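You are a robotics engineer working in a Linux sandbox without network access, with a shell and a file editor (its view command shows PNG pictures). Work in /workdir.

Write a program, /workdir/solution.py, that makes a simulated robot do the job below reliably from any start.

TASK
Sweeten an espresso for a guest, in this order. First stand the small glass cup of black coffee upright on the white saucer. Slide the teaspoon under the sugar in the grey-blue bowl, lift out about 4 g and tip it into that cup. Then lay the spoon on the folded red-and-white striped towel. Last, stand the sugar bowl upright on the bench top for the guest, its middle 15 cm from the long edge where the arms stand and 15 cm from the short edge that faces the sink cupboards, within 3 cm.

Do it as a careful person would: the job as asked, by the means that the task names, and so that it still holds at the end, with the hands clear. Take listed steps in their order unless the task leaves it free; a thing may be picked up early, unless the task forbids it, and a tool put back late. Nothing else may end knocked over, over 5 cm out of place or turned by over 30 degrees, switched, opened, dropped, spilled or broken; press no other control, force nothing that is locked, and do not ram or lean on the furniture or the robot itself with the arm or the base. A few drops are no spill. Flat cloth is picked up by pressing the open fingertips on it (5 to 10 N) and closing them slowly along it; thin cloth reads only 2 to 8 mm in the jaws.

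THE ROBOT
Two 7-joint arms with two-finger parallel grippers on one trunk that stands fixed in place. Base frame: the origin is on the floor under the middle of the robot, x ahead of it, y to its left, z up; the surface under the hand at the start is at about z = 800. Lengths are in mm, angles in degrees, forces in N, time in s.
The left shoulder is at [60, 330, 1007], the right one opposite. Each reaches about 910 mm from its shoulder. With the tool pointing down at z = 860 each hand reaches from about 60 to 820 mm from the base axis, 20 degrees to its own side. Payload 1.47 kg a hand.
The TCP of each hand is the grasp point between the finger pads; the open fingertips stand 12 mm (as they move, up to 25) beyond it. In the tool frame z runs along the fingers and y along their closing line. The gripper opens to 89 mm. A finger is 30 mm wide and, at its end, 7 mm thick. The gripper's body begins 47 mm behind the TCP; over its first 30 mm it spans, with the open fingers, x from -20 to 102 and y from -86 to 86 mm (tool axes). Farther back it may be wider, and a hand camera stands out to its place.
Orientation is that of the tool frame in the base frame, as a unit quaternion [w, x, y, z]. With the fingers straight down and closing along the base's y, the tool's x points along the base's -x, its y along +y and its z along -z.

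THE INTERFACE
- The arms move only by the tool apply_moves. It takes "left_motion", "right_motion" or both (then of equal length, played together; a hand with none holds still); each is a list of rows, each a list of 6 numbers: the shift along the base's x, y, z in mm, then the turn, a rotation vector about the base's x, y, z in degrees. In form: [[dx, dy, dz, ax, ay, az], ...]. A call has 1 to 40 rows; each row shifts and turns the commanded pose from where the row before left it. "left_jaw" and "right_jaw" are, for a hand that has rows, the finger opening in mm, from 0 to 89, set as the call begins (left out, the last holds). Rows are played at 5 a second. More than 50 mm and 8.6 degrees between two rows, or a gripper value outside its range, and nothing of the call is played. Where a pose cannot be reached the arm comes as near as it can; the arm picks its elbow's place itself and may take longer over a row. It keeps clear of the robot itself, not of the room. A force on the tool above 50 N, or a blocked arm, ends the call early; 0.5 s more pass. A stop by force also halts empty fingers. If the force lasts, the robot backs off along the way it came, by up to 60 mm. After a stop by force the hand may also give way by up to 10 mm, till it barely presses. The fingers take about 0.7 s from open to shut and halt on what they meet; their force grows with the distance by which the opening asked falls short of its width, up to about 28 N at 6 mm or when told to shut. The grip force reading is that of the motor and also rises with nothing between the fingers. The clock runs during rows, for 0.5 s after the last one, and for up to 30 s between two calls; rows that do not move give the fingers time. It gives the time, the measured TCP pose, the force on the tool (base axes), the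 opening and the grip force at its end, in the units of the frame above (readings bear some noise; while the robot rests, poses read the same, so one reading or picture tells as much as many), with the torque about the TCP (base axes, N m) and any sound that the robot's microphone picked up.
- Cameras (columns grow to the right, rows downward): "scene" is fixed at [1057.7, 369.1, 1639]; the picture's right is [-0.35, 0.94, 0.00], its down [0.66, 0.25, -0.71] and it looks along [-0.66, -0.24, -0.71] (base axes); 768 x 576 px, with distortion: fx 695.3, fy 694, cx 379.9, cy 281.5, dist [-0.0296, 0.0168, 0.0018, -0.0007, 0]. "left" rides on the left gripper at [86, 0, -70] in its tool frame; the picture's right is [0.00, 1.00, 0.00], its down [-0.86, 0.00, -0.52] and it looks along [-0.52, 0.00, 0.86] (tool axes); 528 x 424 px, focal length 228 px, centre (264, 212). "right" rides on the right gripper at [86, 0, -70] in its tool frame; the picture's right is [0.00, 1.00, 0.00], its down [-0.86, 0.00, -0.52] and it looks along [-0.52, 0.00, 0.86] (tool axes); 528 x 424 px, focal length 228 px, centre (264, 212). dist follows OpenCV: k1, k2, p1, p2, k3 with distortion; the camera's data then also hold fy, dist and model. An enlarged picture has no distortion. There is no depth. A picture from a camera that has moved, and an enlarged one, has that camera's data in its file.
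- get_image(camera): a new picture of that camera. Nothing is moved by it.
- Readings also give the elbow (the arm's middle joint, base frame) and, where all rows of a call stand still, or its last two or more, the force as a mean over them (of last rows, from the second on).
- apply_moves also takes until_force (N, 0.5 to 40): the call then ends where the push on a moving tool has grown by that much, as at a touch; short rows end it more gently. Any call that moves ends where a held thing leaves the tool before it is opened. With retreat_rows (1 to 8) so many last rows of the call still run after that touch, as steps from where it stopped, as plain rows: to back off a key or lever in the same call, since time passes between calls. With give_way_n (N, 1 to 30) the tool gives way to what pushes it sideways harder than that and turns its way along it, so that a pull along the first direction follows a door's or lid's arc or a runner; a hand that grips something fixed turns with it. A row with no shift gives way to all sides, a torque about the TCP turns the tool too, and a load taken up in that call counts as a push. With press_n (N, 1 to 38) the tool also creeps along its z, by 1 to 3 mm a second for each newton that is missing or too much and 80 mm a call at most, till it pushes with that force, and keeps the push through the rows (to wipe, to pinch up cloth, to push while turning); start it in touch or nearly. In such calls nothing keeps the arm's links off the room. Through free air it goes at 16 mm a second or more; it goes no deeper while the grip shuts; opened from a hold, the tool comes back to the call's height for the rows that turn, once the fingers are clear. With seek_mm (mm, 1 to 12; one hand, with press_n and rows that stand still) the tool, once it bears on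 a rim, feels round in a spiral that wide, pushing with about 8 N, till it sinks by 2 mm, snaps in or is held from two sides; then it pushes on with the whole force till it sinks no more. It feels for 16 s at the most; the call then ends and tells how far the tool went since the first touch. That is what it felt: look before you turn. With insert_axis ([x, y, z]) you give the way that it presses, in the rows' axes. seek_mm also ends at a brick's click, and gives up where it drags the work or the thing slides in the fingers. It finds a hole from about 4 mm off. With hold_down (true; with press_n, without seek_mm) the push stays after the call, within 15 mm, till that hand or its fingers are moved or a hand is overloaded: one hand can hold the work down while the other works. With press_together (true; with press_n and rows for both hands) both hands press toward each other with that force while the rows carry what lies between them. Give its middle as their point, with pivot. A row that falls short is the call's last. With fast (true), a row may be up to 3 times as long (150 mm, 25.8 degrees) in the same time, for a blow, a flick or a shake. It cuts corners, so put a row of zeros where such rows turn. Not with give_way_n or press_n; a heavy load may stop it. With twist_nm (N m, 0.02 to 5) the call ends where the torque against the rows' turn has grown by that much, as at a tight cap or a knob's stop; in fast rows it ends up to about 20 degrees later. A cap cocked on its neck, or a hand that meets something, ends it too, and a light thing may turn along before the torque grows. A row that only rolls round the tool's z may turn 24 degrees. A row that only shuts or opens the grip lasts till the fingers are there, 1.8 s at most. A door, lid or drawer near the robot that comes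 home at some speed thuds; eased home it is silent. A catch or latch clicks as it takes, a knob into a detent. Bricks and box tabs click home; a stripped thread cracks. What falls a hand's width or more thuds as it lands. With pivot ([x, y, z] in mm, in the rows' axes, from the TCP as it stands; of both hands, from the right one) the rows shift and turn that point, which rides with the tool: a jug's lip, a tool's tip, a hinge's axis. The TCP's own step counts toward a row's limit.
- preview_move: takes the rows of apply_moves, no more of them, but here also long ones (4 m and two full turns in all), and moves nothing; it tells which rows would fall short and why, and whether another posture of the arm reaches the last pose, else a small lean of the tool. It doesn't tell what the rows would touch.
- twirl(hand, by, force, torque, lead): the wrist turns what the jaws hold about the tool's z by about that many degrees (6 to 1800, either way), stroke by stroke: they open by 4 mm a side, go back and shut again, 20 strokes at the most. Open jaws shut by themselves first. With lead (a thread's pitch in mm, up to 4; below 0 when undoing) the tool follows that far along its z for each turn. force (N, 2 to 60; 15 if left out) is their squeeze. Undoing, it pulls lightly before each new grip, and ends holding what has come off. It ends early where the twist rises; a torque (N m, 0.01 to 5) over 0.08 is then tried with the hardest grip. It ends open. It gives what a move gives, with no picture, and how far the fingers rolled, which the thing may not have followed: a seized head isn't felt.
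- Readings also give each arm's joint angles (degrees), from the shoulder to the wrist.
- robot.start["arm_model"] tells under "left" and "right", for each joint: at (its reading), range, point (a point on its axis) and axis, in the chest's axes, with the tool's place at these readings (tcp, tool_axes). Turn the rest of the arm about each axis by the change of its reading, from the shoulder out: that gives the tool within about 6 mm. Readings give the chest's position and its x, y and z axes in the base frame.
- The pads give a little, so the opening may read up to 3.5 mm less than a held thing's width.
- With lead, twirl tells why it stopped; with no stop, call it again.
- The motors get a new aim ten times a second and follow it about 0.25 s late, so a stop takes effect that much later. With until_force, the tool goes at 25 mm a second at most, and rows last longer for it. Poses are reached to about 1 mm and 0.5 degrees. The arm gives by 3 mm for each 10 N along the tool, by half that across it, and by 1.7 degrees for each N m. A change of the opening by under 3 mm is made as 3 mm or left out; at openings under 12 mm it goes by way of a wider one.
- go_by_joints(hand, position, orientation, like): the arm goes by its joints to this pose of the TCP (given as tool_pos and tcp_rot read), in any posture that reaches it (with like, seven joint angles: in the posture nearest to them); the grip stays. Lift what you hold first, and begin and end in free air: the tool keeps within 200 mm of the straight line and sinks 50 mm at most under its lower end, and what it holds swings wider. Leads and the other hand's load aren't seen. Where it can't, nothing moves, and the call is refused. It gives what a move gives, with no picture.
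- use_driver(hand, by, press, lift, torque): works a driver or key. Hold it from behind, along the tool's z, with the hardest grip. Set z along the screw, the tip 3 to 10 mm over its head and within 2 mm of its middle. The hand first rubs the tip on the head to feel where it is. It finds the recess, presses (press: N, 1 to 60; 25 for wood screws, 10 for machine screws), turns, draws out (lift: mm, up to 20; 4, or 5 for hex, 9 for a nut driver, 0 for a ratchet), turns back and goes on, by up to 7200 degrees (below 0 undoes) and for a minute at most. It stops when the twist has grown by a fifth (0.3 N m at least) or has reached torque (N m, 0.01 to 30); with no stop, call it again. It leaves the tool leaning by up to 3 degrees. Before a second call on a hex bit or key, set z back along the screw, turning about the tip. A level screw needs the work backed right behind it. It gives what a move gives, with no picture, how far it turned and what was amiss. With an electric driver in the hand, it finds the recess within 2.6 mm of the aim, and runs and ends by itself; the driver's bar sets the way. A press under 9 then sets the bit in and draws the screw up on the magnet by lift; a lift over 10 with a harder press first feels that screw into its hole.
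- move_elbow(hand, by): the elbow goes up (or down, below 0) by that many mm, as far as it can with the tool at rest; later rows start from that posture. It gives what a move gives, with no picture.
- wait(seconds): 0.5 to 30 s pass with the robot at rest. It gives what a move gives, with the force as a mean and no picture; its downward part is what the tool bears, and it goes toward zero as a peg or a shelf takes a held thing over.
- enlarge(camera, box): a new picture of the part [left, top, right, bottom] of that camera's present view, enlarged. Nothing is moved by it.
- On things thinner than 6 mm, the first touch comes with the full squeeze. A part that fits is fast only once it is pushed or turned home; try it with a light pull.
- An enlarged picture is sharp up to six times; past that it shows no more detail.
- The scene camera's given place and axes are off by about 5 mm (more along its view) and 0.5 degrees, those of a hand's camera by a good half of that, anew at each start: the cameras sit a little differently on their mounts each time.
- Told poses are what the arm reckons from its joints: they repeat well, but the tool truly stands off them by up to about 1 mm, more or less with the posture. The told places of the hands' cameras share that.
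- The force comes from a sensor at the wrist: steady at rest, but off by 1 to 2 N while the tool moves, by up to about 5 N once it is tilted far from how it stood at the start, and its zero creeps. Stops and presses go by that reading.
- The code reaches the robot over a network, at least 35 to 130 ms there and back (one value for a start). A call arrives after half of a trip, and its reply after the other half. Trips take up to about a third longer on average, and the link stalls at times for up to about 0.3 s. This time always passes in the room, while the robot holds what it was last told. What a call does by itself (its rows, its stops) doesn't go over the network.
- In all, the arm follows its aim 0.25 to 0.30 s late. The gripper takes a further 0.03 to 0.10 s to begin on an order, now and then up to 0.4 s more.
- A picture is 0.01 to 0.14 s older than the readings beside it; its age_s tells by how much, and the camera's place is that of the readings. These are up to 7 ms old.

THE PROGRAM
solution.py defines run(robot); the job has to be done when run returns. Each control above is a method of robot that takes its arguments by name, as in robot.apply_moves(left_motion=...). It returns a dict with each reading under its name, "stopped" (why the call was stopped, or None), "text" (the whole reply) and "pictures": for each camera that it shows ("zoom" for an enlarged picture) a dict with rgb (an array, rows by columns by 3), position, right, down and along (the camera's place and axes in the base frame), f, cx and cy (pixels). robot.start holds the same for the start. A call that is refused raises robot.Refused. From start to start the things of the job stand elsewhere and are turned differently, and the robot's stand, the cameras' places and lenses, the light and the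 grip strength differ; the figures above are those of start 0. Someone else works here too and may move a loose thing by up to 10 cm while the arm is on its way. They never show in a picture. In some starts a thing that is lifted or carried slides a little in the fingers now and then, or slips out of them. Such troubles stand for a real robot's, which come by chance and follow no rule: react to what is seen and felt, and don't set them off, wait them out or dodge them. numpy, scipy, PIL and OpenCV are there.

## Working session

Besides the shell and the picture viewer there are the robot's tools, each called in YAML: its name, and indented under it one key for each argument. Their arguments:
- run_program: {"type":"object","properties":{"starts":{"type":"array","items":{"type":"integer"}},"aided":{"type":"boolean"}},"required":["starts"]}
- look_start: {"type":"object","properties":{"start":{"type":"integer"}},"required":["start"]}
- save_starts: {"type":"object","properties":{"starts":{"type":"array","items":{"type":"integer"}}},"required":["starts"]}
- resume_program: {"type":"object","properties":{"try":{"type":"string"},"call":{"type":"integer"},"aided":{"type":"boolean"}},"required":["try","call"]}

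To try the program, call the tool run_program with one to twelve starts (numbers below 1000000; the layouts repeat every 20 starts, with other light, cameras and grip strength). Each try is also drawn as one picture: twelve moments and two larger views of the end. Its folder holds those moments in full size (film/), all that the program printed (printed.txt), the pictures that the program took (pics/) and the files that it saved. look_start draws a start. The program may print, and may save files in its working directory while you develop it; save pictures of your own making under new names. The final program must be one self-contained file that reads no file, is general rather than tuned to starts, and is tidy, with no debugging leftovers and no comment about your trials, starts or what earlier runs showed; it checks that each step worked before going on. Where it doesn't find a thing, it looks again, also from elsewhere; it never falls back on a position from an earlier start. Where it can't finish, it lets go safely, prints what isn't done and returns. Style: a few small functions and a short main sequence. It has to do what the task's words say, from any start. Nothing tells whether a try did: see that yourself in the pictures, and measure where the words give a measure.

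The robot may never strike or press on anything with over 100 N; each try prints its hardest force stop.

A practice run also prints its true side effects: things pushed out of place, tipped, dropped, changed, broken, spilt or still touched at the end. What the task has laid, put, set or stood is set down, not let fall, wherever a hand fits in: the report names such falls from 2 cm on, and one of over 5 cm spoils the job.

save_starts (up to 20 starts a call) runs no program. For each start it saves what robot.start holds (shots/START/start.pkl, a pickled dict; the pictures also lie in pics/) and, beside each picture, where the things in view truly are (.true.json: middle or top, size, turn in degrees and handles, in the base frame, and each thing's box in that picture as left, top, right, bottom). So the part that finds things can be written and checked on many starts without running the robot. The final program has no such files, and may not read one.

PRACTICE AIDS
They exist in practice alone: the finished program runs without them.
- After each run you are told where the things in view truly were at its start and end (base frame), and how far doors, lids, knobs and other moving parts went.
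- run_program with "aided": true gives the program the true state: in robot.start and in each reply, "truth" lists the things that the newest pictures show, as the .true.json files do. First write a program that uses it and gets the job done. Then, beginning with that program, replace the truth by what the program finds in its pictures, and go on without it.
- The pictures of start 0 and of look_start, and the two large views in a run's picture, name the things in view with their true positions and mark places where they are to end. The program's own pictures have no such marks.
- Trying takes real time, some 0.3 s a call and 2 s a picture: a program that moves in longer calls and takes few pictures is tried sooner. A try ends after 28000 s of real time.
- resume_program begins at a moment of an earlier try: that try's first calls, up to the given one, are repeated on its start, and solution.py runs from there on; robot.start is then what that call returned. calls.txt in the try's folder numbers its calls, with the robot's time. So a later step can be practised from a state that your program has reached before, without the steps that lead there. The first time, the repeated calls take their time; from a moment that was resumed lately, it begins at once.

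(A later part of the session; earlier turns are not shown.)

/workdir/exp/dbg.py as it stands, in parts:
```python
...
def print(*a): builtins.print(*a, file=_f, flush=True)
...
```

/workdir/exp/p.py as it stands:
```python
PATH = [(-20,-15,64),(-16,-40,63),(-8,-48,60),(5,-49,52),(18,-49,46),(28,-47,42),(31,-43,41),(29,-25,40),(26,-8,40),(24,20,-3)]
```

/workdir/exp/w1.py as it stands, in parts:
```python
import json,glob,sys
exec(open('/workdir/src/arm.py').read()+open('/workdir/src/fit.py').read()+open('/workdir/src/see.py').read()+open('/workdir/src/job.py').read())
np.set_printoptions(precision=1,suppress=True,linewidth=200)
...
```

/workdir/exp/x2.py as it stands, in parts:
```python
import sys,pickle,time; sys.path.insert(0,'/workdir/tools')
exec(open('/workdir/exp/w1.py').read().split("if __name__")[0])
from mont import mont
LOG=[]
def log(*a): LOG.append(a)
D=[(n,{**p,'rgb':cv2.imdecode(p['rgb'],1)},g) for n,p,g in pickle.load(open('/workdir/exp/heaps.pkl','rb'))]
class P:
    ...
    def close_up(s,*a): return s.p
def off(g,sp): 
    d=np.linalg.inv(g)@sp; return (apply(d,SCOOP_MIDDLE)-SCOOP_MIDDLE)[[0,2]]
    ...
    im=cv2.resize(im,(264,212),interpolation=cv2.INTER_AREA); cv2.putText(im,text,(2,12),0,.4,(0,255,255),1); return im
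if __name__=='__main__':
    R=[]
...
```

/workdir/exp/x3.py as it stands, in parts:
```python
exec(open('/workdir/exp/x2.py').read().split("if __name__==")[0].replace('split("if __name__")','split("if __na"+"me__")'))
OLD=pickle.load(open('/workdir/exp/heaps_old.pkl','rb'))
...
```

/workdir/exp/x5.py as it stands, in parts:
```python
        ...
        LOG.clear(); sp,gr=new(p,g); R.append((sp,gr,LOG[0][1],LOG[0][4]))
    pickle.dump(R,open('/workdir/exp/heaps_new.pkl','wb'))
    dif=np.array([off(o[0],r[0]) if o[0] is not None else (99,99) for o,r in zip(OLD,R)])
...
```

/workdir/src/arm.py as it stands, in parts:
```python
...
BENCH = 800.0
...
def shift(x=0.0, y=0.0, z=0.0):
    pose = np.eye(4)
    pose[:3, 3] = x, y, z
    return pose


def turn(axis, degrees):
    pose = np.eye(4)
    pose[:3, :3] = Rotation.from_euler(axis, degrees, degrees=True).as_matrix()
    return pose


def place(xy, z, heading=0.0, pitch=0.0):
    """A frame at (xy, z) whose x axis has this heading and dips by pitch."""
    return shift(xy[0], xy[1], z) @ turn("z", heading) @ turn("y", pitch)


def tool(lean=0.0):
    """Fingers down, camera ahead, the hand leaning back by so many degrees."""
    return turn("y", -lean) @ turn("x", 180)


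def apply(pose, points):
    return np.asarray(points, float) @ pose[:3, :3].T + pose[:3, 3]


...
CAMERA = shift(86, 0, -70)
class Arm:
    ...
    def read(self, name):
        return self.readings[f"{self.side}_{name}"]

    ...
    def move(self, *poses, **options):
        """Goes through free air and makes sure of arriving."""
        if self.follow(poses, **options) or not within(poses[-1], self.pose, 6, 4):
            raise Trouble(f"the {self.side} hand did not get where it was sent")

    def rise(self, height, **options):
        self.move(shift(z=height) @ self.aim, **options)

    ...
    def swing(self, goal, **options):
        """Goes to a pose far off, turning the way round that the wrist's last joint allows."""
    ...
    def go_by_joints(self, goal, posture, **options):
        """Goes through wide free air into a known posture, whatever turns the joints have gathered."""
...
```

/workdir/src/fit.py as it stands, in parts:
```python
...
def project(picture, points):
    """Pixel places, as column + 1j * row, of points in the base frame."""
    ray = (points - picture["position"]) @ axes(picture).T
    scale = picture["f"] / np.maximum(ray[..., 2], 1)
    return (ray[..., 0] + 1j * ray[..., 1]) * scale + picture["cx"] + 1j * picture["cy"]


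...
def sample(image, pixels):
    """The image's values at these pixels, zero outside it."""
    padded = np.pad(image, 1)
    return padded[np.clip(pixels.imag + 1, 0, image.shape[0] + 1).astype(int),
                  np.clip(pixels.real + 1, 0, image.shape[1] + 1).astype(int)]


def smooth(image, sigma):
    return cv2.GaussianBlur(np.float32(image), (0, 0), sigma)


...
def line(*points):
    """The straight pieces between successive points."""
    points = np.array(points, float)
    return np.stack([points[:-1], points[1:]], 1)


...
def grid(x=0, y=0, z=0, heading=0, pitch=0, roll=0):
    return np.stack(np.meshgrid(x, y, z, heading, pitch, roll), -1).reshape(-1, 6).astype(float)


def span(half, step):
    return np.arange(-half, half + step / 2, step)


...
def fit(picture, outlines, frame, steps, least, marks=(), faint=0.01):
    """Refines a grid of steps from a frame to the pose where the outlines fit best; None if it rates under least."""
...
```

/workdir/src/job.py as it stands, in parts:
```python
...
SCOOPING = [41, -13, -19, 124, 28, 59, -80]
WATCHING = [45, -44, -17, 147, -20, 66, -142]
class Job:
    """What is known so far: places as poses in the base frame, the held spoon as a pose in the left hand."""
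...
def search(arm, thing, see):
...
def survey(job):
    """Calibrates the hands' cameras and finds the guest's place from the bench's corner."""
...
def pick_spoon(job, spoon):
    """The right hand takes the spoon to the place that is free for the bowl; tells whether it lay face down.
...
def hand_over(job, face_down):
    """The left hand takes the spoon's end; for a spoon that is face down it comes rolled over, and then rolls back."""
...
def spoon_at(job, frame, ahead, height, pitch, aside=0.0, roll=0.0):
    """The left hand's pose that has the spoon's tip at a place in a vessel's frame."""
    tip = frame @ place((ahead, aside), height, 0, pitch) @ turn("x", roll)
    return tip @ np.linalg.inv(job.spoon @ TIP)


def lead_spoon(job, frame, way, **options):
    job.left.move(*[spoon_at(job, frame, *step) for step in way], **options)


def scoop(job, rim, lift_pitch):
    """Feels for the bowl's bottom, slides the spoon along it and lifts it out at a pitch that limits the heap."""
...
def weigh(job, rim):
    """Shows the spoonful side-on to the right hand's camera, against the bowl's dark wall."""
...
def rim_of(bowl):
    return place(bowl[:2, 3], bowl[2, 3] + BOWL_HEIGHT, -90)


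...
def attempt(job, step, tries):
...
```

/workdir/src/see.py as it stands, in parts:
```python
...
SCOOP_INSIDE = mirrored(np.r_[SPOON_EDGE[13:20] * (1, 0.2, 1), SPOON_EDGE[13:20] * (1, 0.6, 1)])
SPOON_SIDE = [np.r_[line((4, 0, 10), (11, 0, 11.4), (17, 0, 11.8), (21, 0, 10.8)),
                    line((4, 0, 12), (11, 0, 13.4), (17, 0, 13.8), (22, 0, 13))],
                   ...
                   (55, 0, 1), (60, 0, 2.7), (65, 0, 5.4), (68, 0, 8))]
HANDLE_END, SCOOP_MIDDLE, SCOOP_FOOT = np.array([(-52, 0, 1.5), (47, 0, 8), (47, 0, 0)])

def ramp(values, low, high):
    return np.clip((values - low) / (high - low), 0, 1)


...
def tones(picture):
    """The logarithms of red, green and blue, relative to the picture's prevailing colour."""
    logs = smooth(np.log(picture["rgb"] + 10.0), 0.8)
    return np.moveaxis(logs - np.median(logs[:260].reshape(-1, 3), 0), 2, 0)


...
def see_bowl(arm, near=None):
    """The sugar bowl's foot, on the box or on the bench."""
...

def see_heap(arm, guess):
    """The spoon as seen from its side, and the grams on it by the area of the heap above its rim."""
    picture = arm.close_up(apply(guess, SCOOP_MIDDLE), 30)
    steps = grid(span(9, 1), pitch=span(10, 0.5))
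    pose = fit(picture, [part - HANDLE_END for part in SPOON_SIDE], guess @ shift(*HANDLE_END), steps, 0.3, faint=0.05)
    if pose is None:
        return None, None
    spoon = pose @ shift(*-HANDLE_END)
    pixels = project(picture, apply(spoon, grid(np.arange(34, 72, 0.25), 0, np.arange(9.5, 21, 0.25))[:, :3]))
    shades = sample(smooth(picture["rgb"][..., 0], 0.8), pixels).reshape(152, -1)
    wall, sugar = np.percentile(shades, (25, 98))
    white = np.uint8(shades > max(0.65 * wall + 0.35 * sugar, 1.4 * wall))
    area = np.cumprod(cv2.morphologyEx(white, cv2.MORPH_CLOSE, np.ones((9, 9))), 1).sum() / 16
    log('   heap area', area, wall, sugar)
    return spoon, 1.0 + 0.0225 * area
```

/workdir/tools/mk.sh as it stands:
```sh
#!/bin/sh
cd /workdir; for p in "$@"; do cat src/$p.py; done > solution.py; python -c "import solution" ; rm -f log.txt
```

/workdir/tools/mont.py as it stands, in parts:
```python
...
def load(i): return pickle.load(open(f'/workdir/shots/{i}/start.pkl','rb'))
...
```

View /workdir/view/b.png

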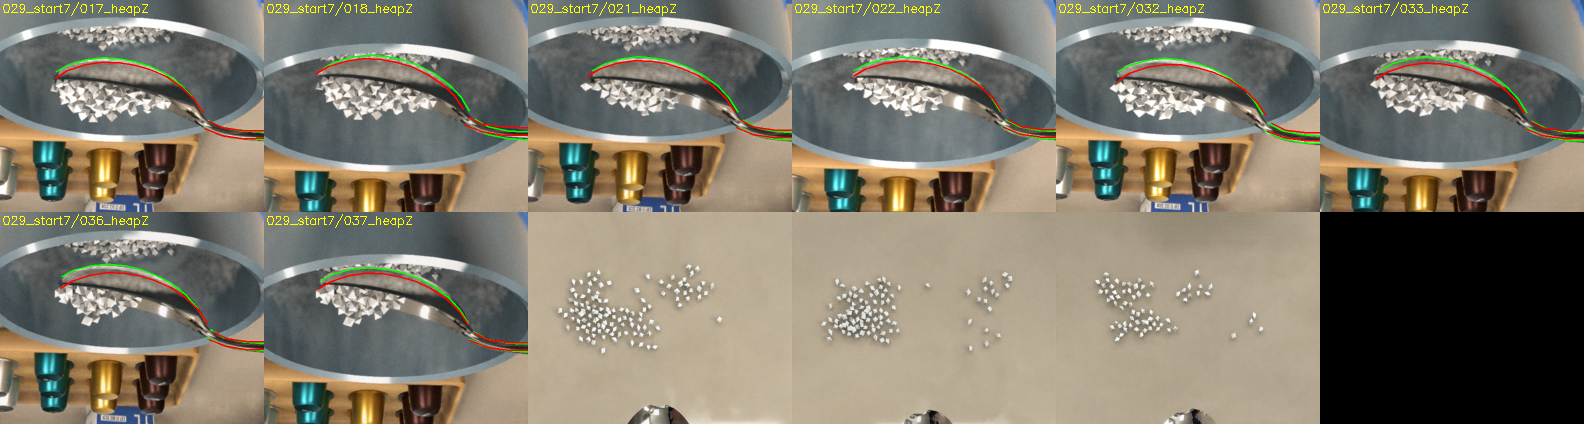

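```bash
cd /workdir && mkdir -p exp/src_v6 && cp src/*.py exp/src_v6/ && python - <<'E'
s=open('src/see.py').read()
old=s[s.index("SPOON_SIDE = ["):s.index("HANDLE_END, SCOOP_MIDDLE")]
new='''UNDERSIDE = np.array([(23, 0, 9), (26, 0, 6), (30, 0, 3.5), (35, 0, 1.5), (40, 0, 0.4), (45, 0, 0), (50, 0, 0.2),
                      (55, 0, 1), (60, 0, 2.7), (65, 0, 5.4), (68, 0, 8)])
SPOON_SIDE = [np.r_[line((4, 0, 10), (11, 0, 11.4), (17, 0, 11.8), (21, 0, 10.8)),
                    line((4, 0, 12), (11, 0, 13.4), (17, 0, 13.8), (22, 0, 13))],
              line(*UNDERSIDE[:6]), line(*UNDERSIDE[5:])]
BELLY = np.r_[UNDERSIDE[4:10] + (0, 0, 1.3), UNDERSIDE[5:9] + (0, 0, 2.6)]
OFF_BELLY = np.r_[UNDERSIDE[4:10] - (0, 0, 1.5), [(71, 0, 3), (72, 0, 6)]]
'''
s=s.replace(old,new)
old=s[s.index("def see_heap"):]
new='''def heap_area(picture, spoon):
    """The square millimetres of white that stand on the spoon's rim."""
    pixels = project(picture, apply(spoon, grid(np.arange(34, 72, 0.25), 0, np.arange(9.5, 21, 0.25))[:, :3]))
    shades = sample(smooth(picture["rgb"][..., 0], 0.8), pixels).reshape(152, -1)
    wall, sugar = np.percentile(shades, (25, 98))
    white = np.uint8(shades > max(0.65 * wall + 0.35 * sugar, 1.4 * wall))
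    return np.cumprod(cv2.morphologyEx(white, cv2.MORPH_CLOSE, np.ones((9, 9))), 1).sum() / 16


def see_heap(arm, guess):
    """The spoon as seen from its side, found by its smooth belly that is less blue than the bowl, and its grams."""
    picture = arm.close_up(apply(guess, SCOOP_MIDDLE), 30)
    red, green, blue = tones(picture)
    warmth, roughness = smooth(red - blue, 1.5), smooth(np.abs(green - smooth(green, 2)), 2)
    belly = ramp(warmth / max(np.percentile(warmth[:300], 97), 0.1), 0.55, 0.85) * ramp(roughness, 0.1, 0.05)
    marks = [(belly, BELLY - SCOOP_MIDDLE), (1 - belly, OFF_BELLY - SCOOP_MIDDLE)]
    outlines, steps = [part - SCOOP_MIDDLE for part in SPOON_SIDE], grid(span(21, 1.5), 0, span(21, 1.5), 0, span(12, 3))
    pose = fit(picture, outlines, guess @ shift(*SCOOP_MIDDLE), steps, 0.26, marks, 0.05)
    if pose is None:
        return None, None
    spoon = pose @ shift(*-SCOOP_MIDDLE)
    log('   heap area', heap_area(picture, spoon))
    return spoon, 1.0 + 0.0225 * heap_area(picture, spoon)
'''
s=s.replace(old,new)
open('src/see.py','w').write(s)
E
cat > exp/x7.py <<'E'
exec(open('/workdir/exp/x2.py').read().split("if __name__==")[0].replace('split("if __name__")','split("if __na"+"me__")'))
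NEW=pickle.load(open('/workdir/exp/heaps_new.pkl','rb'))
rng=np.random.default_rng(1)
R=[];Q=[]
for n,p,g in D:
    LOG.clear(); sp,gr=see_heap(P(p),g); R.append((sp,gr,LOG[0][1]))
    g2=g@shift(*HANDLE_END)@shift(rng.uniform(-12,12),0,0)@turn('y',rng.uniform(-7,7))@shift(*-HANDLE_END)
    LOG.clear(); sp,gr=see_heap(P(p),g2); Q.append((sp,gr,LOG[0][1]))
pickle.dump(R,open('/workdir/exp/heaps_v3.pkl','wb'))
print('scores',np.percentile([r[2] for r in R],[0,1,2,5,10,50,90]).round(2).tolist())
print([(D[i][0][4:24],round(float(R[i][2]),2)) for i in sorted(range(len(D)),key=lambda i:R[i][2])[:14]])
for name,B in (('prev',NEW),('perturbed',Q)):
    ok=[i for i in range(len(D)) if R[i][0] is not None and B[i][0] is not None]
    dif=np.array([np.r_[off(B[i][0],R[i][0]),R[i][1]-B[i][1]] for i in ok]); print(name,len(ok),np.percentile(dif,[0,2,10,50,90,98,100],axis=0).T.round(2).tolist())
    print([(D[ok[k]][0][4:24],dif[k].round(1).tolist(),round(float(B[ok[k]][2]),2)) for k in np.argsort(-np.abs(dif[:,:2]).max(1))[:6]])
print('none when perturbed',[D[i][0] for i in range(len(D)) if Q[i][0] is None])
pairs=np.array([(R[i][1],R[i+1][1]) for i in range(0,len(D)-1) if R[i][0] is not None and R[i+1][0] is not None and D[i][0][:12]==D[i+1][0][:12] and D[i][2][2,3]>D[i+1][2][2,3]+4])
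print('pair diff',len(pairs),np.percentile(pairs[:,0]-pairs[:,1],[2,10,50,90,98]).round(2).tolist())
E
time python exp/x7.py
```

```text
scores [0.09, 0.09, 0.1, 0.11, 0.11, 0.51, 0.65]
[('start218/063_heapZ', 0.09), ('start218/023_heapZ', 0.09), ('start306/023_heapZ', 0.09), ('start417/pics/091', 0.09), ('start212/023_heapZ', 0.1), ('start309/038_heapZ', 0.1), ('start413/pics/121', 0.1), ('start413/pics/134', 0.1), ('start414/pics/192', 0.1), ('start429/pics/112', 0.1), ('start433/pics/112', 0.1), ('start433/pics/125', 0.1), ('start433/pics/138', 0.1), ('start200/023_heapZ', 0.11)]
prev 221 [[-2.81, -1.06, -0.2, -0.0, 0.16, 1.4, 2.69], [-1.04, -0.77, -0.1, 0.0, 0.07, 0.18, 1.32], [-0.98, -0.44, -0.11, 0.0, 0.18, 0.53, 1.06]]
[('start207/027_heapZ', [-2.8, -1.0, 0.5], 0.57), ('start310/028_heapZ', [2.7, 1.0, -1.0], 0.49), ('start218/024_heapZ', [2.4, 1.3, 0.1], 0.46), ('start425/pics/176', [-2.1, -0.4, 0.4], 0.4), ('start404/pics/190', [1.8, 0.1, 0.3], 0.6), ('start309/045_heapZ', [-1.8, -1.0, 0.0], 0.4)]
perturbed 221 [[-1.36, -0.54, -0.15, -0.0, 0.14, 0.33, 1.72], [-0.9, -0.34, -0.08, -0.0, 0.06, 0.22, 0.86], [-0.49, -0.27, -0.08, 0.0, 0.1, 0.38, 1.04]]
[('start435/pics/135', [1.7, 0.3, -0.1], 0.55), ('start219/025_heapZ', [-1.4, -0.9, 0.4], 0.56), ('start433/pics/140', [1.2, 0.0, 0.3], 0.53), ('start218/024_heapZ', [1.0, 0.9, 0.2], 0.5), ('start332/028_heapZ', [0.8, -0.8, 0.5], 0.52), ('start307/024_heapZ', [-0.8, -0.0, 0.1], 0.49)]
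none when perturbed ['030_start200/023_heapZ', '030_start201/024_heapZ', '030_start206/030_heapZ', '030_start209/031_heapZ', '030_start209/034_heapZ', '031_start212/023_heapZ', '031_start216/023_heapZ', '031_start218/063_heapZ', '031_start219/024_heapZ', '035_start202/038_heapZ', '035_start210/023_heapZ', '035_start210/026_heapZ', '035_start218/023_heapZ', '037_start300/030_heapZ', '037_start300/033_heapZ', '037_start302/024_heapZ', '037_start303/028_heapZ', '037_start305/061_heapZ', '037_start306/023_heapZ', '037_start307/023_heapZ', '037_start308/024_heapZ', '037_start309/035_heapZ', '037_start309/038_heapZ', '037_start309/041_heapZ', '037_start309/044_heapZ', '037_start309/047_heapZ', '037_start309/050_heapZ', '037_start309/069_heapZ', '037_start310/024_heapZ', '037_start310/027_heapZ', '038_start206/023_heapZ', '038_start307/026_heapZ', '038_start310/024_heapZ', '040_start213/060_heapZ', '040_start305/064_heapZ', '040_start309/024_heapZ', '040_start315/032_heapZ', '041_start305/035_heapZ', '041_start332/024_heapZ', '041_start332/027_heapZ', '041_start332/030_heapZ', '041_start333/032_heapZ', '041_start333/035_heapZ', '041_start334/024_heapZ', '041_start335/025_heapZ', '041_start336/025_heapZ', '041_start337/031_heapZ', '041_start338/027_heapZ', '041_start339/024_heapZ', '042_start401/pics/127', '042_start401/pics/140', '042_start402/pics/172', '042_start402/pics/185', '042_start407/pics/090', '042_start409/pics/215', '042_start411/pics/125', '043_start412/pics/090', '043_start413/pics/121', '043_start413/pics/134', '043_start414/pics/192', '043_start416/pics/094', '043_start416/pics/108', '043_start417/pics/091', '043_start418/pics/090', '043_start420/pics/127', '043_start420/pics/140', '043_start421/pics/094', '043_start422/pics/090', '043_start423/pics/142', '048_start425/pics/174',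 '048_start425/pics/186', '048_start428/pics/091', '048_start429/pics/099', '048_start429/pics/112', '048_start430/pics/090', '048_start430/pics/103', '048_start430/pics/105', '048_start430/pics/117', '048_start432/pics/090', '048_start433/pics/112', '048_start433/pics/125', '048_start433/pics/138', '048_start434/pics/125', '048_start434/pics/138']
pair diff 70 [-0.71, -0.51, -0.11, 0.46, 0.98]
real	2m1.701s
user	2m1.725s
sys	0m0.124s
```

```bash
cd /workdir && sed -i 's/np.percentile(warmth\[:300\], 97)/np.percentile(warmth[:240, 100:430], 95)/' src/see.py && time python exp/x7.py
```

```text
scores [0.15, 0.25, 0.32, 0.41, 0.47, 0.58, 0.71]
[('start430/pics/117', 0.15), ('start430/pics/105', 0.18), ('start430/pics/103', 0.22), ('start213/060_heapZ', 0.25), ('start213/051_heapZ', 0.26), ('start309/041_heapZ', 0.32), ('start309/047_heapZ', 0.32), ('start213/082_heapZ', 0.34), ('start27/034_heapZ', 0.39), ('start430/pics/092', 0.39), ('start309/042_heapZ', 0.4), ('start213/081_heapZ', 0.4), ('start306/023_heapZ', 0.41), ('start306/024_heapZ', 0.41)]
prev 301 [[-2.85, -1.12, -0.18, -0.0, 0.15, 1.32, 2.71], [-1.03, -0.64, -0.09, -0.0, 0.07, 0.19, 1.14], [-1.0, -0.43, -0.1, 0.0, 0.11, 0.45, 1.03]]
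[('start207/027_heapZ', [-2.9, -1.0, 0.3], 0.57), ('start310/028_heapZ', [2.7, 1.0, -1.0], 0.49), ('start425/pics/176', [-2.1, -0.5, 0.4], 0.4), ('start404/pics/190', [1.8, 0.1, 0.3], 0.6), ('start309/045_heapZ', [-1.7, -0.9, 0.0], 0.4), ('start435/pics/135', [1.6, 0.1, -0.1], 0.54)]
perturbed 301 [[-2.66, -0.63, -0.15, -0.0, 0.11, 0.39, 2.18], [-1.04, -0.21, -0.07, 0.0, 0.06, 0.14, 1.39], [-0.76, -0.35, -0.09, 0.0, 0.07, 0.33, 0.61]]
[('start425/pics/176', [-2.7, -0.9, 0.5], 0.41), ('start431/pics/092', [-2.4, -1.0, 0.6], 0.51), ('start216/024_heapZ', [2.2, 0.8, -0.8], 0.47), ('start402/pics/172', [2.2, 1.4, -0.7], 0.58), ('start435/pics/135', [1.6, 0.0, -0.2], 0.54), ('start27/083_heapZ', [1.6, -0.1, 0.1], 0.61)]
none when perturbed ['040_start213/060_heapZ', '048_start430/pics/103', '048_start430/pics/105', '048_start430/pics/117']
pair diff 150 [-0.69, -0.49, -0.08, 0.49, 0.9]
real	2m2.467s
user	2m2.368s
sys	0m0.208s
```

```bash
cd /workdir && sed -i 's/steps, 0.26, marks, 0.05)/steps, 0.28, marks, 0.05)/' src/see.py && cat > src/benchpour.py <<'E'

_k = [0]
SPOTS = [(630, 225), (470, 225), (470, 115), (630, 115)]
def calib(job):
    L, R = job.left, job.right
    job.bowl = search(R, "sugar bowl", see_bowl)
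    hand_over(job, face_down=pick_spoon(job, search(R, "spoon", see_spoon))); L.rise(70, speed=60)
    rng = np.random.default_rng(int(L.readings['t'] * 10)); first = True
    while _k[0] < 4:
        k = _k[0]
        above = spoon_at(job, rim_of(job.bowl), -20, 60, 35)
        L.swing(above, speed=100, spin=25); L.go_by_joints(above, SCOOPING)
        job.bowl = see_bowl(L, job.bowl); rim = rim_of(job.bowl)
        eye = shift(-192, 0, 73) @ place(rim[:2, 3], rim[2, 3], 180) @ tool(-12) @ np.linalg.inv(CAMERA)
        if first: R.go_by_joints(shift(0, -170, 80) @ eye, WATCHING, jaw=89)
        first = False
        R.move(eye)
        p = rng.uniform(35, 41) if k == 0 else rng.uniform(32, 39)
        scoop(job, rim, p); g = weigh(job, rim); print('pitch %.1f' % p, 'area', g and round((g - 1) / .0225), 'rec', _n[0])
        lead_spoon(job, rim, [(20, 5, 10), (20, 35, 0)], speed=30, spin=15)
        o = np.array(SPOTS[k], float)
        to = lambda x, y, z, p: spoon_at(job, place(o + (x, y), BENCH, -90), 0, z, p)
        _k[0] += 1
        L.move(to(-45, 0, 150, 0), speed=80, spin=15); L.move(to(-45, 10, 70, 25), to(-45, 20, 26, 36), speed=80, spin=20)
        L.move(to(45, 20, 26, 46), to(45, -5, 26, 48), to(-45, -5, 26, 58), to(-45, -25, 26, 60), to(30, -25, 26, 80), speed=60, spin=15)
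        L.rise(130)
        L.swing(place(o + (0, 135), 1120, -90) @ tool(22) @ np.linalg.inv(CAMERA))
        _tag[:] = ['count', o]
        L.close_up(np.r_[o, BENCH], 68)
        L.swing(to(0, 0, 190, 20))

def run(robot):
    job = Job(robot); survey(job)
    try: attempt(job, calib, 3)
    except Trouble as t: print(t)
E
tools/mk.sh arm fit see debug job benchpour
```

```text
(no output)
```

run_program:
  starts: [7,27,47,67]

```text
start 7: the program crashed; ended at 17 s after 10 calls; force stops 0; side effects: none; picture: runs/049_start7/film.png
truly, at the start (base frame, mm): small glass cup middle [700.0, 472.0, 838.0], turned -160.0 degrees; saucer middle [433.0, 385.0, 810.0], turned 20.0 degrees; teaspoon middle [412.0, -246.0, 807.0], turned 156.0 degrees; sugar bowl middle [450.0, -50.0, 883.0], turned -90.0 degrees; folded tea towel middle [647.0, -90.0, 808.0], turned 5.0 degrees; coffee bench front top [470.0, 520.0, 800.0], turned -90.0 degrees; sugar box middle [450.0, -50.0, 827.0], turned -90.0 degrees
truly, at the end (base frame, mm): small glass cup middle [700.0, 472.0, 838.0], turned -160.0 degrees; saucer middle [433.0, 385.0, 810.0], turned 20.0 degrees; teaspoon middle [412.0, -246.0, 807.0], turned 156.0 degrees; sugar bowl middle [450.0, -50.0, 883.0], turned -90.0 degrees; folded tea towel middle [647.0, -90.0, 808.0], turned 5.0 degrees; coffee bench front top [470.0, 520.0, 800.0], turned -90.0 degrees; sugar box middle [450.0, -50.0, 827.0], turned -90.0 degrees
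Traceback (most recent call last):
  File "solution.py", line 1173, in run
    try: attempt(job, calib, 3)
         ~~~~~~~^^^^^^^^^^^^^^^
  File "solution.py", line 1111, in attempt
    return step(job)
  File "solution.py", line 1146, in calib
    hand_over(job, face_down=pick_spoon(job, search(R, "spoon", see_spoon))); L.rise(70, speed=60)
                             ~~~~~~~~~~^^^^^^^^^^^^^^^^^^^^^^^^^^^^^^^^^^^^
  File "solution.py", line 814, in pick_spoon
    spoon = come_down(arm, "spoon", see_spoon, spoon, lambda spoon: spoon_grasp(job, spoon), (130, 45, 22),
  File "solution.py", line 710, in come_down
    away = -grasp(target)[:3, 2] if along_fingers else np.array([0, 0, 1])
            ~~~~~^^^^^^^^
  File "solution.py", line 814, in <lambda>
    spoon = come_down(arm, "spoon", see_spoon, spoon, lambda spoon: spoon_grasp(job, spoon), (130, 45, 22),
                                                                    ~~~~~~~~~~~^^^^^^^^^^^^
  File "solution.py", line 803, in spoon_grasp
    lean, vessel = leaning(job, spoon)
                   ~~~~~~~^^^^^^^^^^^^
  File "solution.py", line 792, in leaning
    ahead, aside, _ = apply(np.linalg.inv(spoon), vessel[:3, 3])
                                                  ~~~~~~^^^^^^^
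TypeError: 'NoneType' object is not subscriptable

start 27: the program crashed; ended at 16 s after 10 calls; force stops 0; side effects: none; picture: runs/049_start27/film.png
truly, at the start (base frame, mm): small glass cup middle [700.0, 472.0, 838.0], turned -160.0 degrees; saucer middle [433.0, 385.0, 810.0], turned 20.0 degrees; teaspoon middle [412.0, -246.0, 807.0], turned 156.0 degrees; sugar bowl middle [450.0, -50.0, 883.0], turned -90.0 degrees; folded tea towel middle [647.0, -90.0, 808.0], turned 5.0 degrees; coffee bench front top [470.0, 520.0, 800.0], turned -90.0 degrees; sugar box middle [450.0, -50.0, 827.0], turned -90.0 degrees; cup size dial middle [682.0, 745.0, 1063.0], turned to -50.0 degrees (shut -50.0, open 50.0); steam machine brew button middle [688.0, 747.0, 1031.0], slid to -0.0 (shut 0.0, open 2.0); folding cup shelf middle [651.0, 828.0, 945.0], turned to 92.0 degrees (shut 0.0, open 92.0); used vanilla coffee capsule middle [667.0, 687.0, 814.0], turned -86.0 degrees; steam wand middle [721.0, 757.0, 940.0], turned to 0.0 degrees (shut 0.0, open 72.0); steam machine capsule lid middle [727.0, 807.0, 1105.0], turned to -0.0 degrees (shut 0.0, open 100.0)
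truly, at the end (base frame, mm): small glass cup middle [700.0, 472.0, 838.0], turned -160.0 degrees; saucer middle [433.0, 385.0, 810.0], turned 20.0 degrees; teaspoon middle [412.0, -246.0, 807.0], turned 156.0 degrees; sugar bowl middle [450.0, -50.0, 883.0], turned -90.0 degrees; folded tea towel middle [647.0, -90.0, 808.0], turned 5.0 degrees; coffee bench front top [470.0, 520.0, 800.0], turned -90.0 degrees; sugar box middle [450.0, -50.0, 827.0], turned -90.0 degrees; cup size dial middle [682.0, 745.0, 1063.0], turned to -50.0 degrees (shut -50.0, open 50.0); steam machine brew button middle [688.0, 747.0, 1031.0], slid to -0.0 (shut 0.0, open 2.0); folding cup shelf middle [651.0, 828.0, 945.0], turned to 92.0 degrees (shut 0.0, open 92.0); used vanilla coffee capsule middle [667.0, 687.0, 814.0], turned -86.0 degrees; steam wand middle [721.0, 757.0, 940.0], turned to 0.0 degrees (shut 0.0, open 72.0); steam machine capsule lid middle [727.0, 807.0, 1105.0], turned to -0.0 degrees (shut 0.0, open 100.0)
truly, parts that move: cup size dial turns from -50 (shut) to 50 (open) degrees: -50 at the start, -50 to -50 on the way, -50 at the end; steam machine brew button slides from 0 (shut) to 2 (open) mm: -0 at the start, -0 to -0 on the way, -0 at the end; folding cup shelf turns from 0 (shut) to 92 (open) degrees: 92 at the start, 92 to 92 on the way, 92 at the end; steam wand turns from 0 (shut) to 72 (open) degrees: 0 at the start, 0 to 0 on the way, 0 at the end; steam machine capsule lid turns from 0 (shut) to 100 (open) degrees: -0 at the start, -0 to -0 on the way, -0 at the end
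Traceback (most recent call last):
  File "solution.py", line 1173, in run
    try: attempt(job, calib, 3)
         ~~~~~~~^^^^^^^^^^^^^^^
  File "solution.py", line 1111, in attempt
    return step(job)
  File "solution.py", line 1146, in calib
    hand_over(job, face_down=pick_spoon(job, search(R, "spoon", see_spoon))); L.rise(70, speed=60)
                             ~~~~~~~~~~^^^^^^^^^^^^^^^^^^^^^^^^^^^^^^^^^^^^
  File "solution.py", line 814, in pick_spoon
    spoon = come_down(arm, "spoon", see_spoon, spoon, lambda spoon: spoon_grasp(job, spoon), (130, 45, 22),
  File "solution.py", line 710, in come_down
    away = -grasp(target)[:3, 2] if along_fingers else np.array([0, 0, 1])
            ~~~~~^^^^^^^^
  File "solution.py", line 814, in <lambda>
    spoon = come_down(arm, "spoon", see_spoon, spoon, lambda spoon: spoon_grasp(job, spoon), (130, 45, 22),
                                                                    ~~~~~~~~~~~^^^^^^^^^^^^
  File "solution.py", line 803, in spoon_grasp
    lean, vessel = leaning(job, spoon)
                   ~~~~~~~^^^^^^^^^^^^
  File "solution.py", line 792, in leaning
    ahead, aside, _ = apply(np.linalg.inv(spoon), vessel[:3, 3])
                                                  ~~~~~~^^^^^^^
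TypeError: 'NoneType' object is not subscriptable

start 47: the program crashed; ended at 17 s after 10 calls; force stops 0; side effects: none; picture: runs/049_start47/film.png
truly, at the start (base frame, mm): small glass cup middle [700.0, 472.0, 838.0], turned -160.0 degrees; saucer middle [433.0, 385.0, 810.0], turned 20.0 degrees; teaspoon middle [412.0, -246.0, 807.0], turned 156.0 degrees; sugar bowl middle [450.0, -50.0, 883.0], turned -90.0 degrees; folded tea towel middle [647.0, -90.0, 808.0], turned 5.0 degrees; coffee bench front top [470.0, 520.0, 800.0], turned -90.0 degrees; sugar box middle [450.0, -50.0, 827.0], turned -90.0 degrees; cup size dial middle [682.0, 745.0, 1063.0], turned to -50.0 degrees (shut -50.0, open 50.0); steam machine brew button middle [688.0, 747.0, 1031.0], slid to -0.0 (shut 0.0, open 2.0); folding cup shelf middle [651.0, 829.0, 945.0], turned to 92.0 degrees (shut 0.0, open 92.0)
truly, at the end (base frame, mm): small glass cup middle [700.0, 472.0, 838.0], turned -160.0 degrees; saucer middle [433.0, 385.0, 810.0], turned 20.0 degrees; teaspoon middle [412.0, -246.0, 807.0], turned 156.0 degrees; sugar bowl middle [450.0, -50.0, 883.0], turned -90.0 degrees; folded tea towel middle [647.0, -90.0, 808.0], turned 5.0 degrees; coffee bench front top [470.0, 520.0, 800.0], turned -90.0 degrees; sugar box middle [450.0, -50.0, 827.0], turned -90.0 degrees; cup size dial middle [682.0, 745.0, 1063.0], turned to -50.0 degrees (shut -50.0, open 50.0); steam machine brew button middle [688.0, 747.0, 1031.0], slid to -0.0 (shut 0.0, open 2.0); folding cup shelf middle [651.0, 829.0, 945.0], turned to 92.0 degrees (shut 0.0, open 92.0)
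truly, parts that move: cup size dial turns from -50 (shut) to 50 (open) degrees: -50 at the start, -50 to -50 on the way, -50 at the end; steam machine brew button slides from 0 (shut) to 2 (open) mm: -0 at the start, -0 to -0 on the way, -0 at the end; folding cup shelf turns from 0 (shut) to 92 (open) degrees: 92 at the start, 92 to 92 on the way, 92 at the end
Traceback (most recent call last):
  File "solution.py", line 1173, in run
    try: attempt(job, calib, 3)
         ~~~~~~~^^^^^^^^^^^^^^^
  File "solution.py", line 1111, in attempt
    return step(job)
  File "solution.py", line 1146, in calib
    hand_over(job, face_down=pick_spoon(job, search(R, "spoon", see_spoon))); L.rise(70, speed=60)
                             ~~~~~~~~~~^^^^^^^^^^^^^^^^^^^^^^^^^^^^^^^^^^^^
  File "solution.py", line 814, in pick_spoon
    spoon = come_down(arm, "spoon", see_spoon, spoon, lambda spoon: spoon_grasp(job, spoon), (130, 45, 22),
  File "solution.py", line 710, in come_down
    away = -grasp(target)[:3, 2] if along_fingers else np.array([0, 0, 1])
            ~~~~~^^^^^^^^
  File "solution.py", line 814, in <lambda>
    spoon = come_down(arm, "spoon", see_spoon, spoon, lambda spoon: spoon_grasp(job, spoon), (130, 45, 22),
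                                                                    ~~~~~~~~~~~^^^^^^^^^^^^
  File "solution.py", line 803, in spoon_grasp
    lean, vessel = leaning(job, spoon)
                   ~~~~~~~^^^^^^^^^^^^
  File "solution.py", line 792, in leaning
    ahead, aside, _ = apply(np.linalg.inv(spoon), vessel[:3, 3])
                                                  ~~~~~~^^^^^^^
TypeError: 'NoneType' object is not subscriptable

start 67: the program crashed; ended at 17 s after 10 calls; force stops 0; side effects: none; picture: runs/049_start67/film.png
truly, at the start (base frame, mm): small glass cup middle [700.0, 472.0, 838.0], turned -160.0 degrees; saucer middle [433.0, 385.0, 810.0], turned 20.0 degrees; teaspoon middle [412.0, -246.0, 807.0], turned 156.0 degrees; sugar bowl middle [450.0, -50.0, 883.0], turned -90.0 degrees; folded tea towel middle [647.0, -90.0, 808.0], turned 5.0 degrees; coffee bench front top [470.0, 520.0, 800.0], turned -90.0 degrees; sugar box middle [450.0, -50.0, 827.0], turned -90.0 degrees; folding cup shelf middle [651.0, 829.0, 945.0], turned to 92.0 degrees (shut 0.0, open 92.0); used vanilla coffee capsule middle [667.0, 687.0, 814.0], turned -86.0 degrees; steam wand middle [721.0, 758.0, 940.0], turned to 0.0 degrees (shut 0.0, open 72.0)
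truly, at the end (base frame, mm): small glass cup middle [700.0, 472.0, 838.0], turned -160.0 degrees; saucer middle [433.0, 385.0, 810.0], turned 20.0 degrees; teaspoon middle [412.0, -246.0, 807.0], turned 156.0 degrees; sugar bowl middle [450.0, -50.0, 883.0], turned -90.0 degrees; folded tea towel middle [647.0, -90.0, 808.0], turned 5.0 degrees; coffee bench front top [470.0, 520.0, 800.0], turned -90.0 degrees; sugar box middle [450.0, -50.0, 827.0], turned -90.0 degrees; folding cup shelf middle [651.0, 829.0, 945.0], turned to 92.0 degrees (shut 0.0, open 92.0); used vanilla coffee capsule middle [667.0, 687.0, 814.0], turned -86.0 degrees; steam wand middle [721.0, 758.0, 940.0], turned to 0.0 degrees (shut 0.0, open 72.0)
truly, parts that move: folding cup shelf turns from 0 (shut) to 92 (open) degrees: 92 at the start, 92 to 92 on the way, 92 at the end; steam wand turns from 0 (shut) to 72 (open) degrees: 0 at the start, 0 to 0 on the way, 0 at the end
Traceback (most recent call last):
  File "solution.py", line 1173, in run
    try: attempt(job, calib, 3)
         ~~~~~~~^^^^^^^^^^^^^^^
  File "solution.py", line 1111, in attempt
    return step(job)
  File "solution.py", line 1146, in calib
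    hand_over(job, face_down=pick_spoon(job, search(R, "spoon", see_spoon))); L.rise(70, speed=60)
                             ~~~~~~~~~~^^^^^^^^^^^^^^^^^^^^^^^^^^^^^^^^^^^^
  File "solution.py", line 814, in pick_spoon
    spoon = come_down(arm, "spoon", see_spoon, spoon, lambda spoon: spoon_grasp(job, spoon), (130, 45, 22),
  File "solution.py", line 710, in come_down
    away = -grasp(target)[:3, 2] if along_fingers else np.array([0, 0, 1])
            ~~~~~^^^^^^^^
  File "solution.py", line 814, in <lambda>
    spoon = come_down(arm, "spoon", see_spoon, spoon, lambda spoon: spoon_grasp(job, spoon), (130, 45, 22),
                                                                    ~~~~~~~~~~~^^^^^^^^^^^^
  File "solution.py", line 803, in spoon_grasp
    lean, vessel = leaning(job, spoon)
                   ~~~~~~~^^^^^^^^^^^^
  File "solution.py", line 792, in leaning
    ahead, aside, _ = apply(np.linalg.inv(spoon), vessel[:3, 3])
                                                  ~~~~~~^^^^^^^
TypeError: 'NoneType' object is not subscriptable
```

```bash
cd /workdir && sed -i 's/job = Job(robot); survey(job)$/job = Job(robot); survey(job); job.cup = place((700, 472), 800)/' src/benchpour.py && tools/mk.sh arm fit see debug job benchpour && tail -5 solution.py
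```

```text
def run(robot):
    job = Job(robot); survey(job); job.cup = place((700, 472), 800)
    try: attempt(job, calib, 3)
    except Trouble as t: print(t)
```

run_program:
  starts: [7,47,67]

```text
start 7: the program ran to its end; ended at 328 s after 159 calls; force stops 0; side effects: spilled 13 ml or g; teaspoon is still touched; something was spilt; picture: runs/050_start7/film.png
truly, at the start (base frame, mm): small glass cup middle [700.0, 472.0, 838.0], turned -160.0 degrees; saucer middle [433.0, 385.0, 810.0], turned 20.0 degrees; teaspoon middle [412.0, -246.0, 807.0], turned 156.0 degrees; sugar bowl middle [450.0, -50.0, 883.0], turned -90.0 degrees; folded tea towel middle [647.0, -90.0, 808.0], turned 5.0 degrees; coffee bench front top [470.0, 520.0, 800.0], turned -90.0 degrees; sugar box middle [450.0, -50.0, 827.0], turned -90.0 degrees
truly, at the end (base frame, mm): small glass cup middle [700.0, 472.0, 838.0], turned -160.0 degrees; saucer middle [433.0, 385.0, 810.0], turned 20.0 degrees; teaspoon middle [484.0, -281.0, 915.0], turned -66.0 degrees; sugar bowl middle [450.0, -50.0, 883.0], turned -90.0 degrees; folded tea towel middle [647.0, -90.0, 808.0], turned 5.0 degrees; coffee bench front top [470.0, 520.0, 800.0], turned -90.0 degrees; sugar box middle [450.0, -50.0, 827.0], turned -90.0 degrees; decaf coffee capsule middle [824.0, -116.0, 818.0], turned 55.0 degrees; steel waste bowl middle [870.0, -320.0, 835.0], turned -90.0 degrees; vanilla coffee capsule middle [872.0, -169.0, 818.0], turned 105.0 degrees; dark coffee capsule middle [833.0, -21.0, 818.0], turned -38.0 degrees; decaf coffee capsule middle [873.0, -118.0, 818.0], turned -180.0 degrees
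truly, parts that move: milk spout turns from 0 (shut) to 75 (open) degrees: 0 at the start, 0 to 0 on the way, 0 at the end; frother button slides from 0 (shut) to 2 (open) mm: -0 at the start, -0 to -0 on the way, -0 at the end; froth dial turns from -60 (shut) to 60 (open) degrees: 60 at the start, 60 to 60 on the way, 60 at the end; latte machine capsule lid turns from 0 (shut) to 85 (open) degrees: -0 at the start, -0 to -0 on the way, -0 at the end; latte button slides from 0 (shut) to 2 (open) mm: -0 at the start, -0 to -0 on the way, -0 at the end; cup size dial turns from -50 (shut) to 50 (open) degrees: -50 at the start, -50 to -50 on the way, -50 at the end; steam machine brew button slides from 0 (shut) to 2 (open) mm: -0 at the start, -0 to -0 on the way, -0 at the end; steam wand turns from 0 (shut) to 72 (open) degrees: 0 at the start, 0 to 0 on the way, 0 at the end
pitch 38.9 area 190 rec 14
pitch 33.9 area 149 rec 18
pitch 37.5 area 116 rec 22
pitch 38.3 area 117 rec 26
The left hand did not get where it was sent.

start 47: the program ran to its end; ended at 329 s after 159 calls; force stops 0; side effects: spilled 12 ml or g; teaspoon is still touched; something was spilt; picture: runs/050_start47/film.png
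truly, at the start (base frame, mm): small glass cup middle [700.0, 472.0, 838.0], turned -160.0 degrees; saucer middle [433.0, 385.0, 810.0], turned 20.0 degrees; teaspoon middle [412.0, -246.0, 807.0], turned 156.0 degrees; sugar bowl middle [450.0, -50.0, 883.0], turned -90.0 degrees; folded tea towel middle [647.0, -90.0, 808.0], turned 5.0 degrees; coffee bench front top [470.0, 520.0, 800.0], turned -90.0 degrees; sugar box middle [450.0, -50.0, 827.0], turned -90.0 degrees; cup size dial middle [682.0, 745.0, 1063.0], turned to -50.0 degrees (shut -50.0, open 50.0); steam machine brew button middle [688.0, 747.0, 1031.0], slid to -0.0 (shut 0.0, open 2.0); folding cup shelf middle [651.0, 829.0, 945.0], turned to 92.0 degrees (shut 0.0, open 92.0)
truly, at the end (base frame, mm): small glass cup middle [700.0, 472.0, 838.0], turned -160.0 degrees; saucer middle [433.0, 385.0, 810.0], turned 20.0 degrees; teaspoon middle [484.0, -280.0, 916.0], turned -65.0 degrees; sugar bowl middle [450.0, -47.0, 883.0], turned -90.0 degrees; folded tea towel middle [647.0, -90.0, 808.0], turned 5.0 degrees; coffee bench front top [470.0, 520.0, 800.0], turned -90.0 degrees; sugar box middle [450.0, -50.0, 827.0], turned -90.0 degrees; decaf coffee capsule middle [824.0, -116.0, 818.0], turned 55.0 degrees; steel waste bowl middle [870.0, -320.0, 835.0], turned -90.0 degrees; vanilla coffee capsule middle [872.0, -169.0, 818.0], turned 105.0 degrees; dark coffee capsule middle [833.0, -21.0, 818.0], turned -38.0 degrees; decaf coffee capsule middle [873.0, -118.0, 818.0], turned -180.0 degrees
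truly, parts that move: cup size dial turns from -50 (shut) to 50 (open) degrees: -50 at the start, -50 to -50 on the way, -50 at the end; steam machine brew button slides from 0 (shut) to 2 (open) mm: -0 at the start, -0 to -0 on the way, -0 at the end; folding cup shelf turns from 0 (shut) to 92 (open) degrees: 92 at the start, 92 to 92 on the way, 92 at the end; froth dial turns from -60 (shut) to 60 (open) degrees: 60 at the start, 60 to 60 on the way, 60 at the end; latte machine capsule lid turns from 0 (shut) to 85 (open) degrees: -0 at the start, -0 to -0 on the way, -0 at the end; long coffee button slides from 0 (shut) to 2 (open) mm: -0 at the start, -0 to -0 on the way, -0 at the end; espresso button slides from 0 (shut) to 2 (open) mm: -0 at the start, -0 to -0 on the way, -0 at the end; latte button slides from 0 (shut) to 2 (open) mm: -0 at the start, -0 to -0 on the way, -0 at the end
pitch 39.6 area 152 rec 14
pitch 37.1 area 92 rec 18
pitch 32.2 area 171 rec 22
pitch 35.1 area 125 rec 26
The left hand did not get where it was sent.

start 67: the program ran to its end; ended at 342 s after 167 calls; force stops 0; side effects: spilled 12 ml or g; teaspoon is still touched; something was spilt; picture: runs/050_start67/film.png
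truly, at the start (base frame, mm): small glass cup middle [700.0, 472.0, 838.0], turned -160.0 degrees; saucer middle [433.0, 385.0, 810.0], turned 20.0 degrees; teaspoon middle [412.0, -246.0, 807.0], turned 156.0 degrees; sugar bowl middle [450.0, -50.0, 883.0], turned -90.0 degrees; folded tea towel middle [647.0, -90.0, 808.0], turned 5.0 degrees; coffee bench front top [470.0, 520.0, 800.0], turned -90.0 degrees; sugar box middle [450.0, -50.0, 827.0], turned -90.0 degrees; folding cup shelf middle [651.0, 829.0, 945.0], turned to 92.0 degrees (shut 0.0, open 92.0); used vanilla coffee capsule middle [667.0, 687.0, 814.0], turned -86.0 degrees; steam wand middle [721.0, 758.0, 940.0], turned to 0.0 degrees (shut 0.0, open 72.0)
truly, at the end (base frame, mm): small glass cup middle [700.0, 472.0, 838.0], turned -160.0 degrees; saucer middle [433.0, 385.0, 810.0], turned 20.0 degrees; teaspoon middle [480.0, -285.0, 914.0], turned -65.0 degrees; sugar bowl middle [450.0, -50.0, 883.0], turned -90.0 degrees; folded tea towel middle [647.0, -90.0, 808.0], turned 5.0 degrees; coffee bench front top [470.0, 520.0, 800.0], turned -90.0 degrees; sugar box middle [450.0, -50.0, 827.0], turned -90.0 degrees; decaf coffee capsule middle [824.0, -116.0, 818.0], turned 55.0 degrees; steel waste bowl middle [870.0, -320.0, 835.0], turned -90.0 degrees; used mild coffee capsule middle [874.0, -340.0, 817.0], turned -20.0 degrees; used dark coffee capsule middle [867.0, -301.0, 817.0], turned -90.0 degrees; vanilla coffee capsule middle [872.0, -169.0, 818.0], turned 105.0 degrees
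truly, parts that move: folding cup shelf turns from 0 (shut) to 92 (open) degrees: 92 at the start, 92 to 92 on the way, 92 at the end; steam wand turns from 0 (shut) to 72 (open) degrees: 0 at the start, 0 to 0 on the way, 0 at the end; milk spout turns from 0 (shut) to 75 (open) degrees: 0 at the start, 0 to 0 on the way, 0 at the end; frother button slides from 0 (shut) to 2 (open) mm: -0 at the start, -0 to -0 on the way, -0 at the end; froth dial turns from -60 (shut) to 60 (open) degrees: 60 at the start, 60 to 60 on the way, 60 at the end; latte machine capsule lid turns from 0 (shut) to 85 (open) degrees: -0 at the start, -0 to -0 on the way, -0 at the end; long coffee button slides from 0 (shut) to 2 (open) mm: -0 at the start, -0 to -0 on the way, -0 at the end; latte button slides from 0 (shut) to 2 (open) mm: -0 at the start, -0 to -0 on the way, -0 at the end
pitch 40.0 area 138 rec 14
pitch 32.0 area 158 rec 18
pitch 36.7 area 128 rec 22
pitch 37.5 area 157 rec 26
The left hand did not get where it was sent.
```

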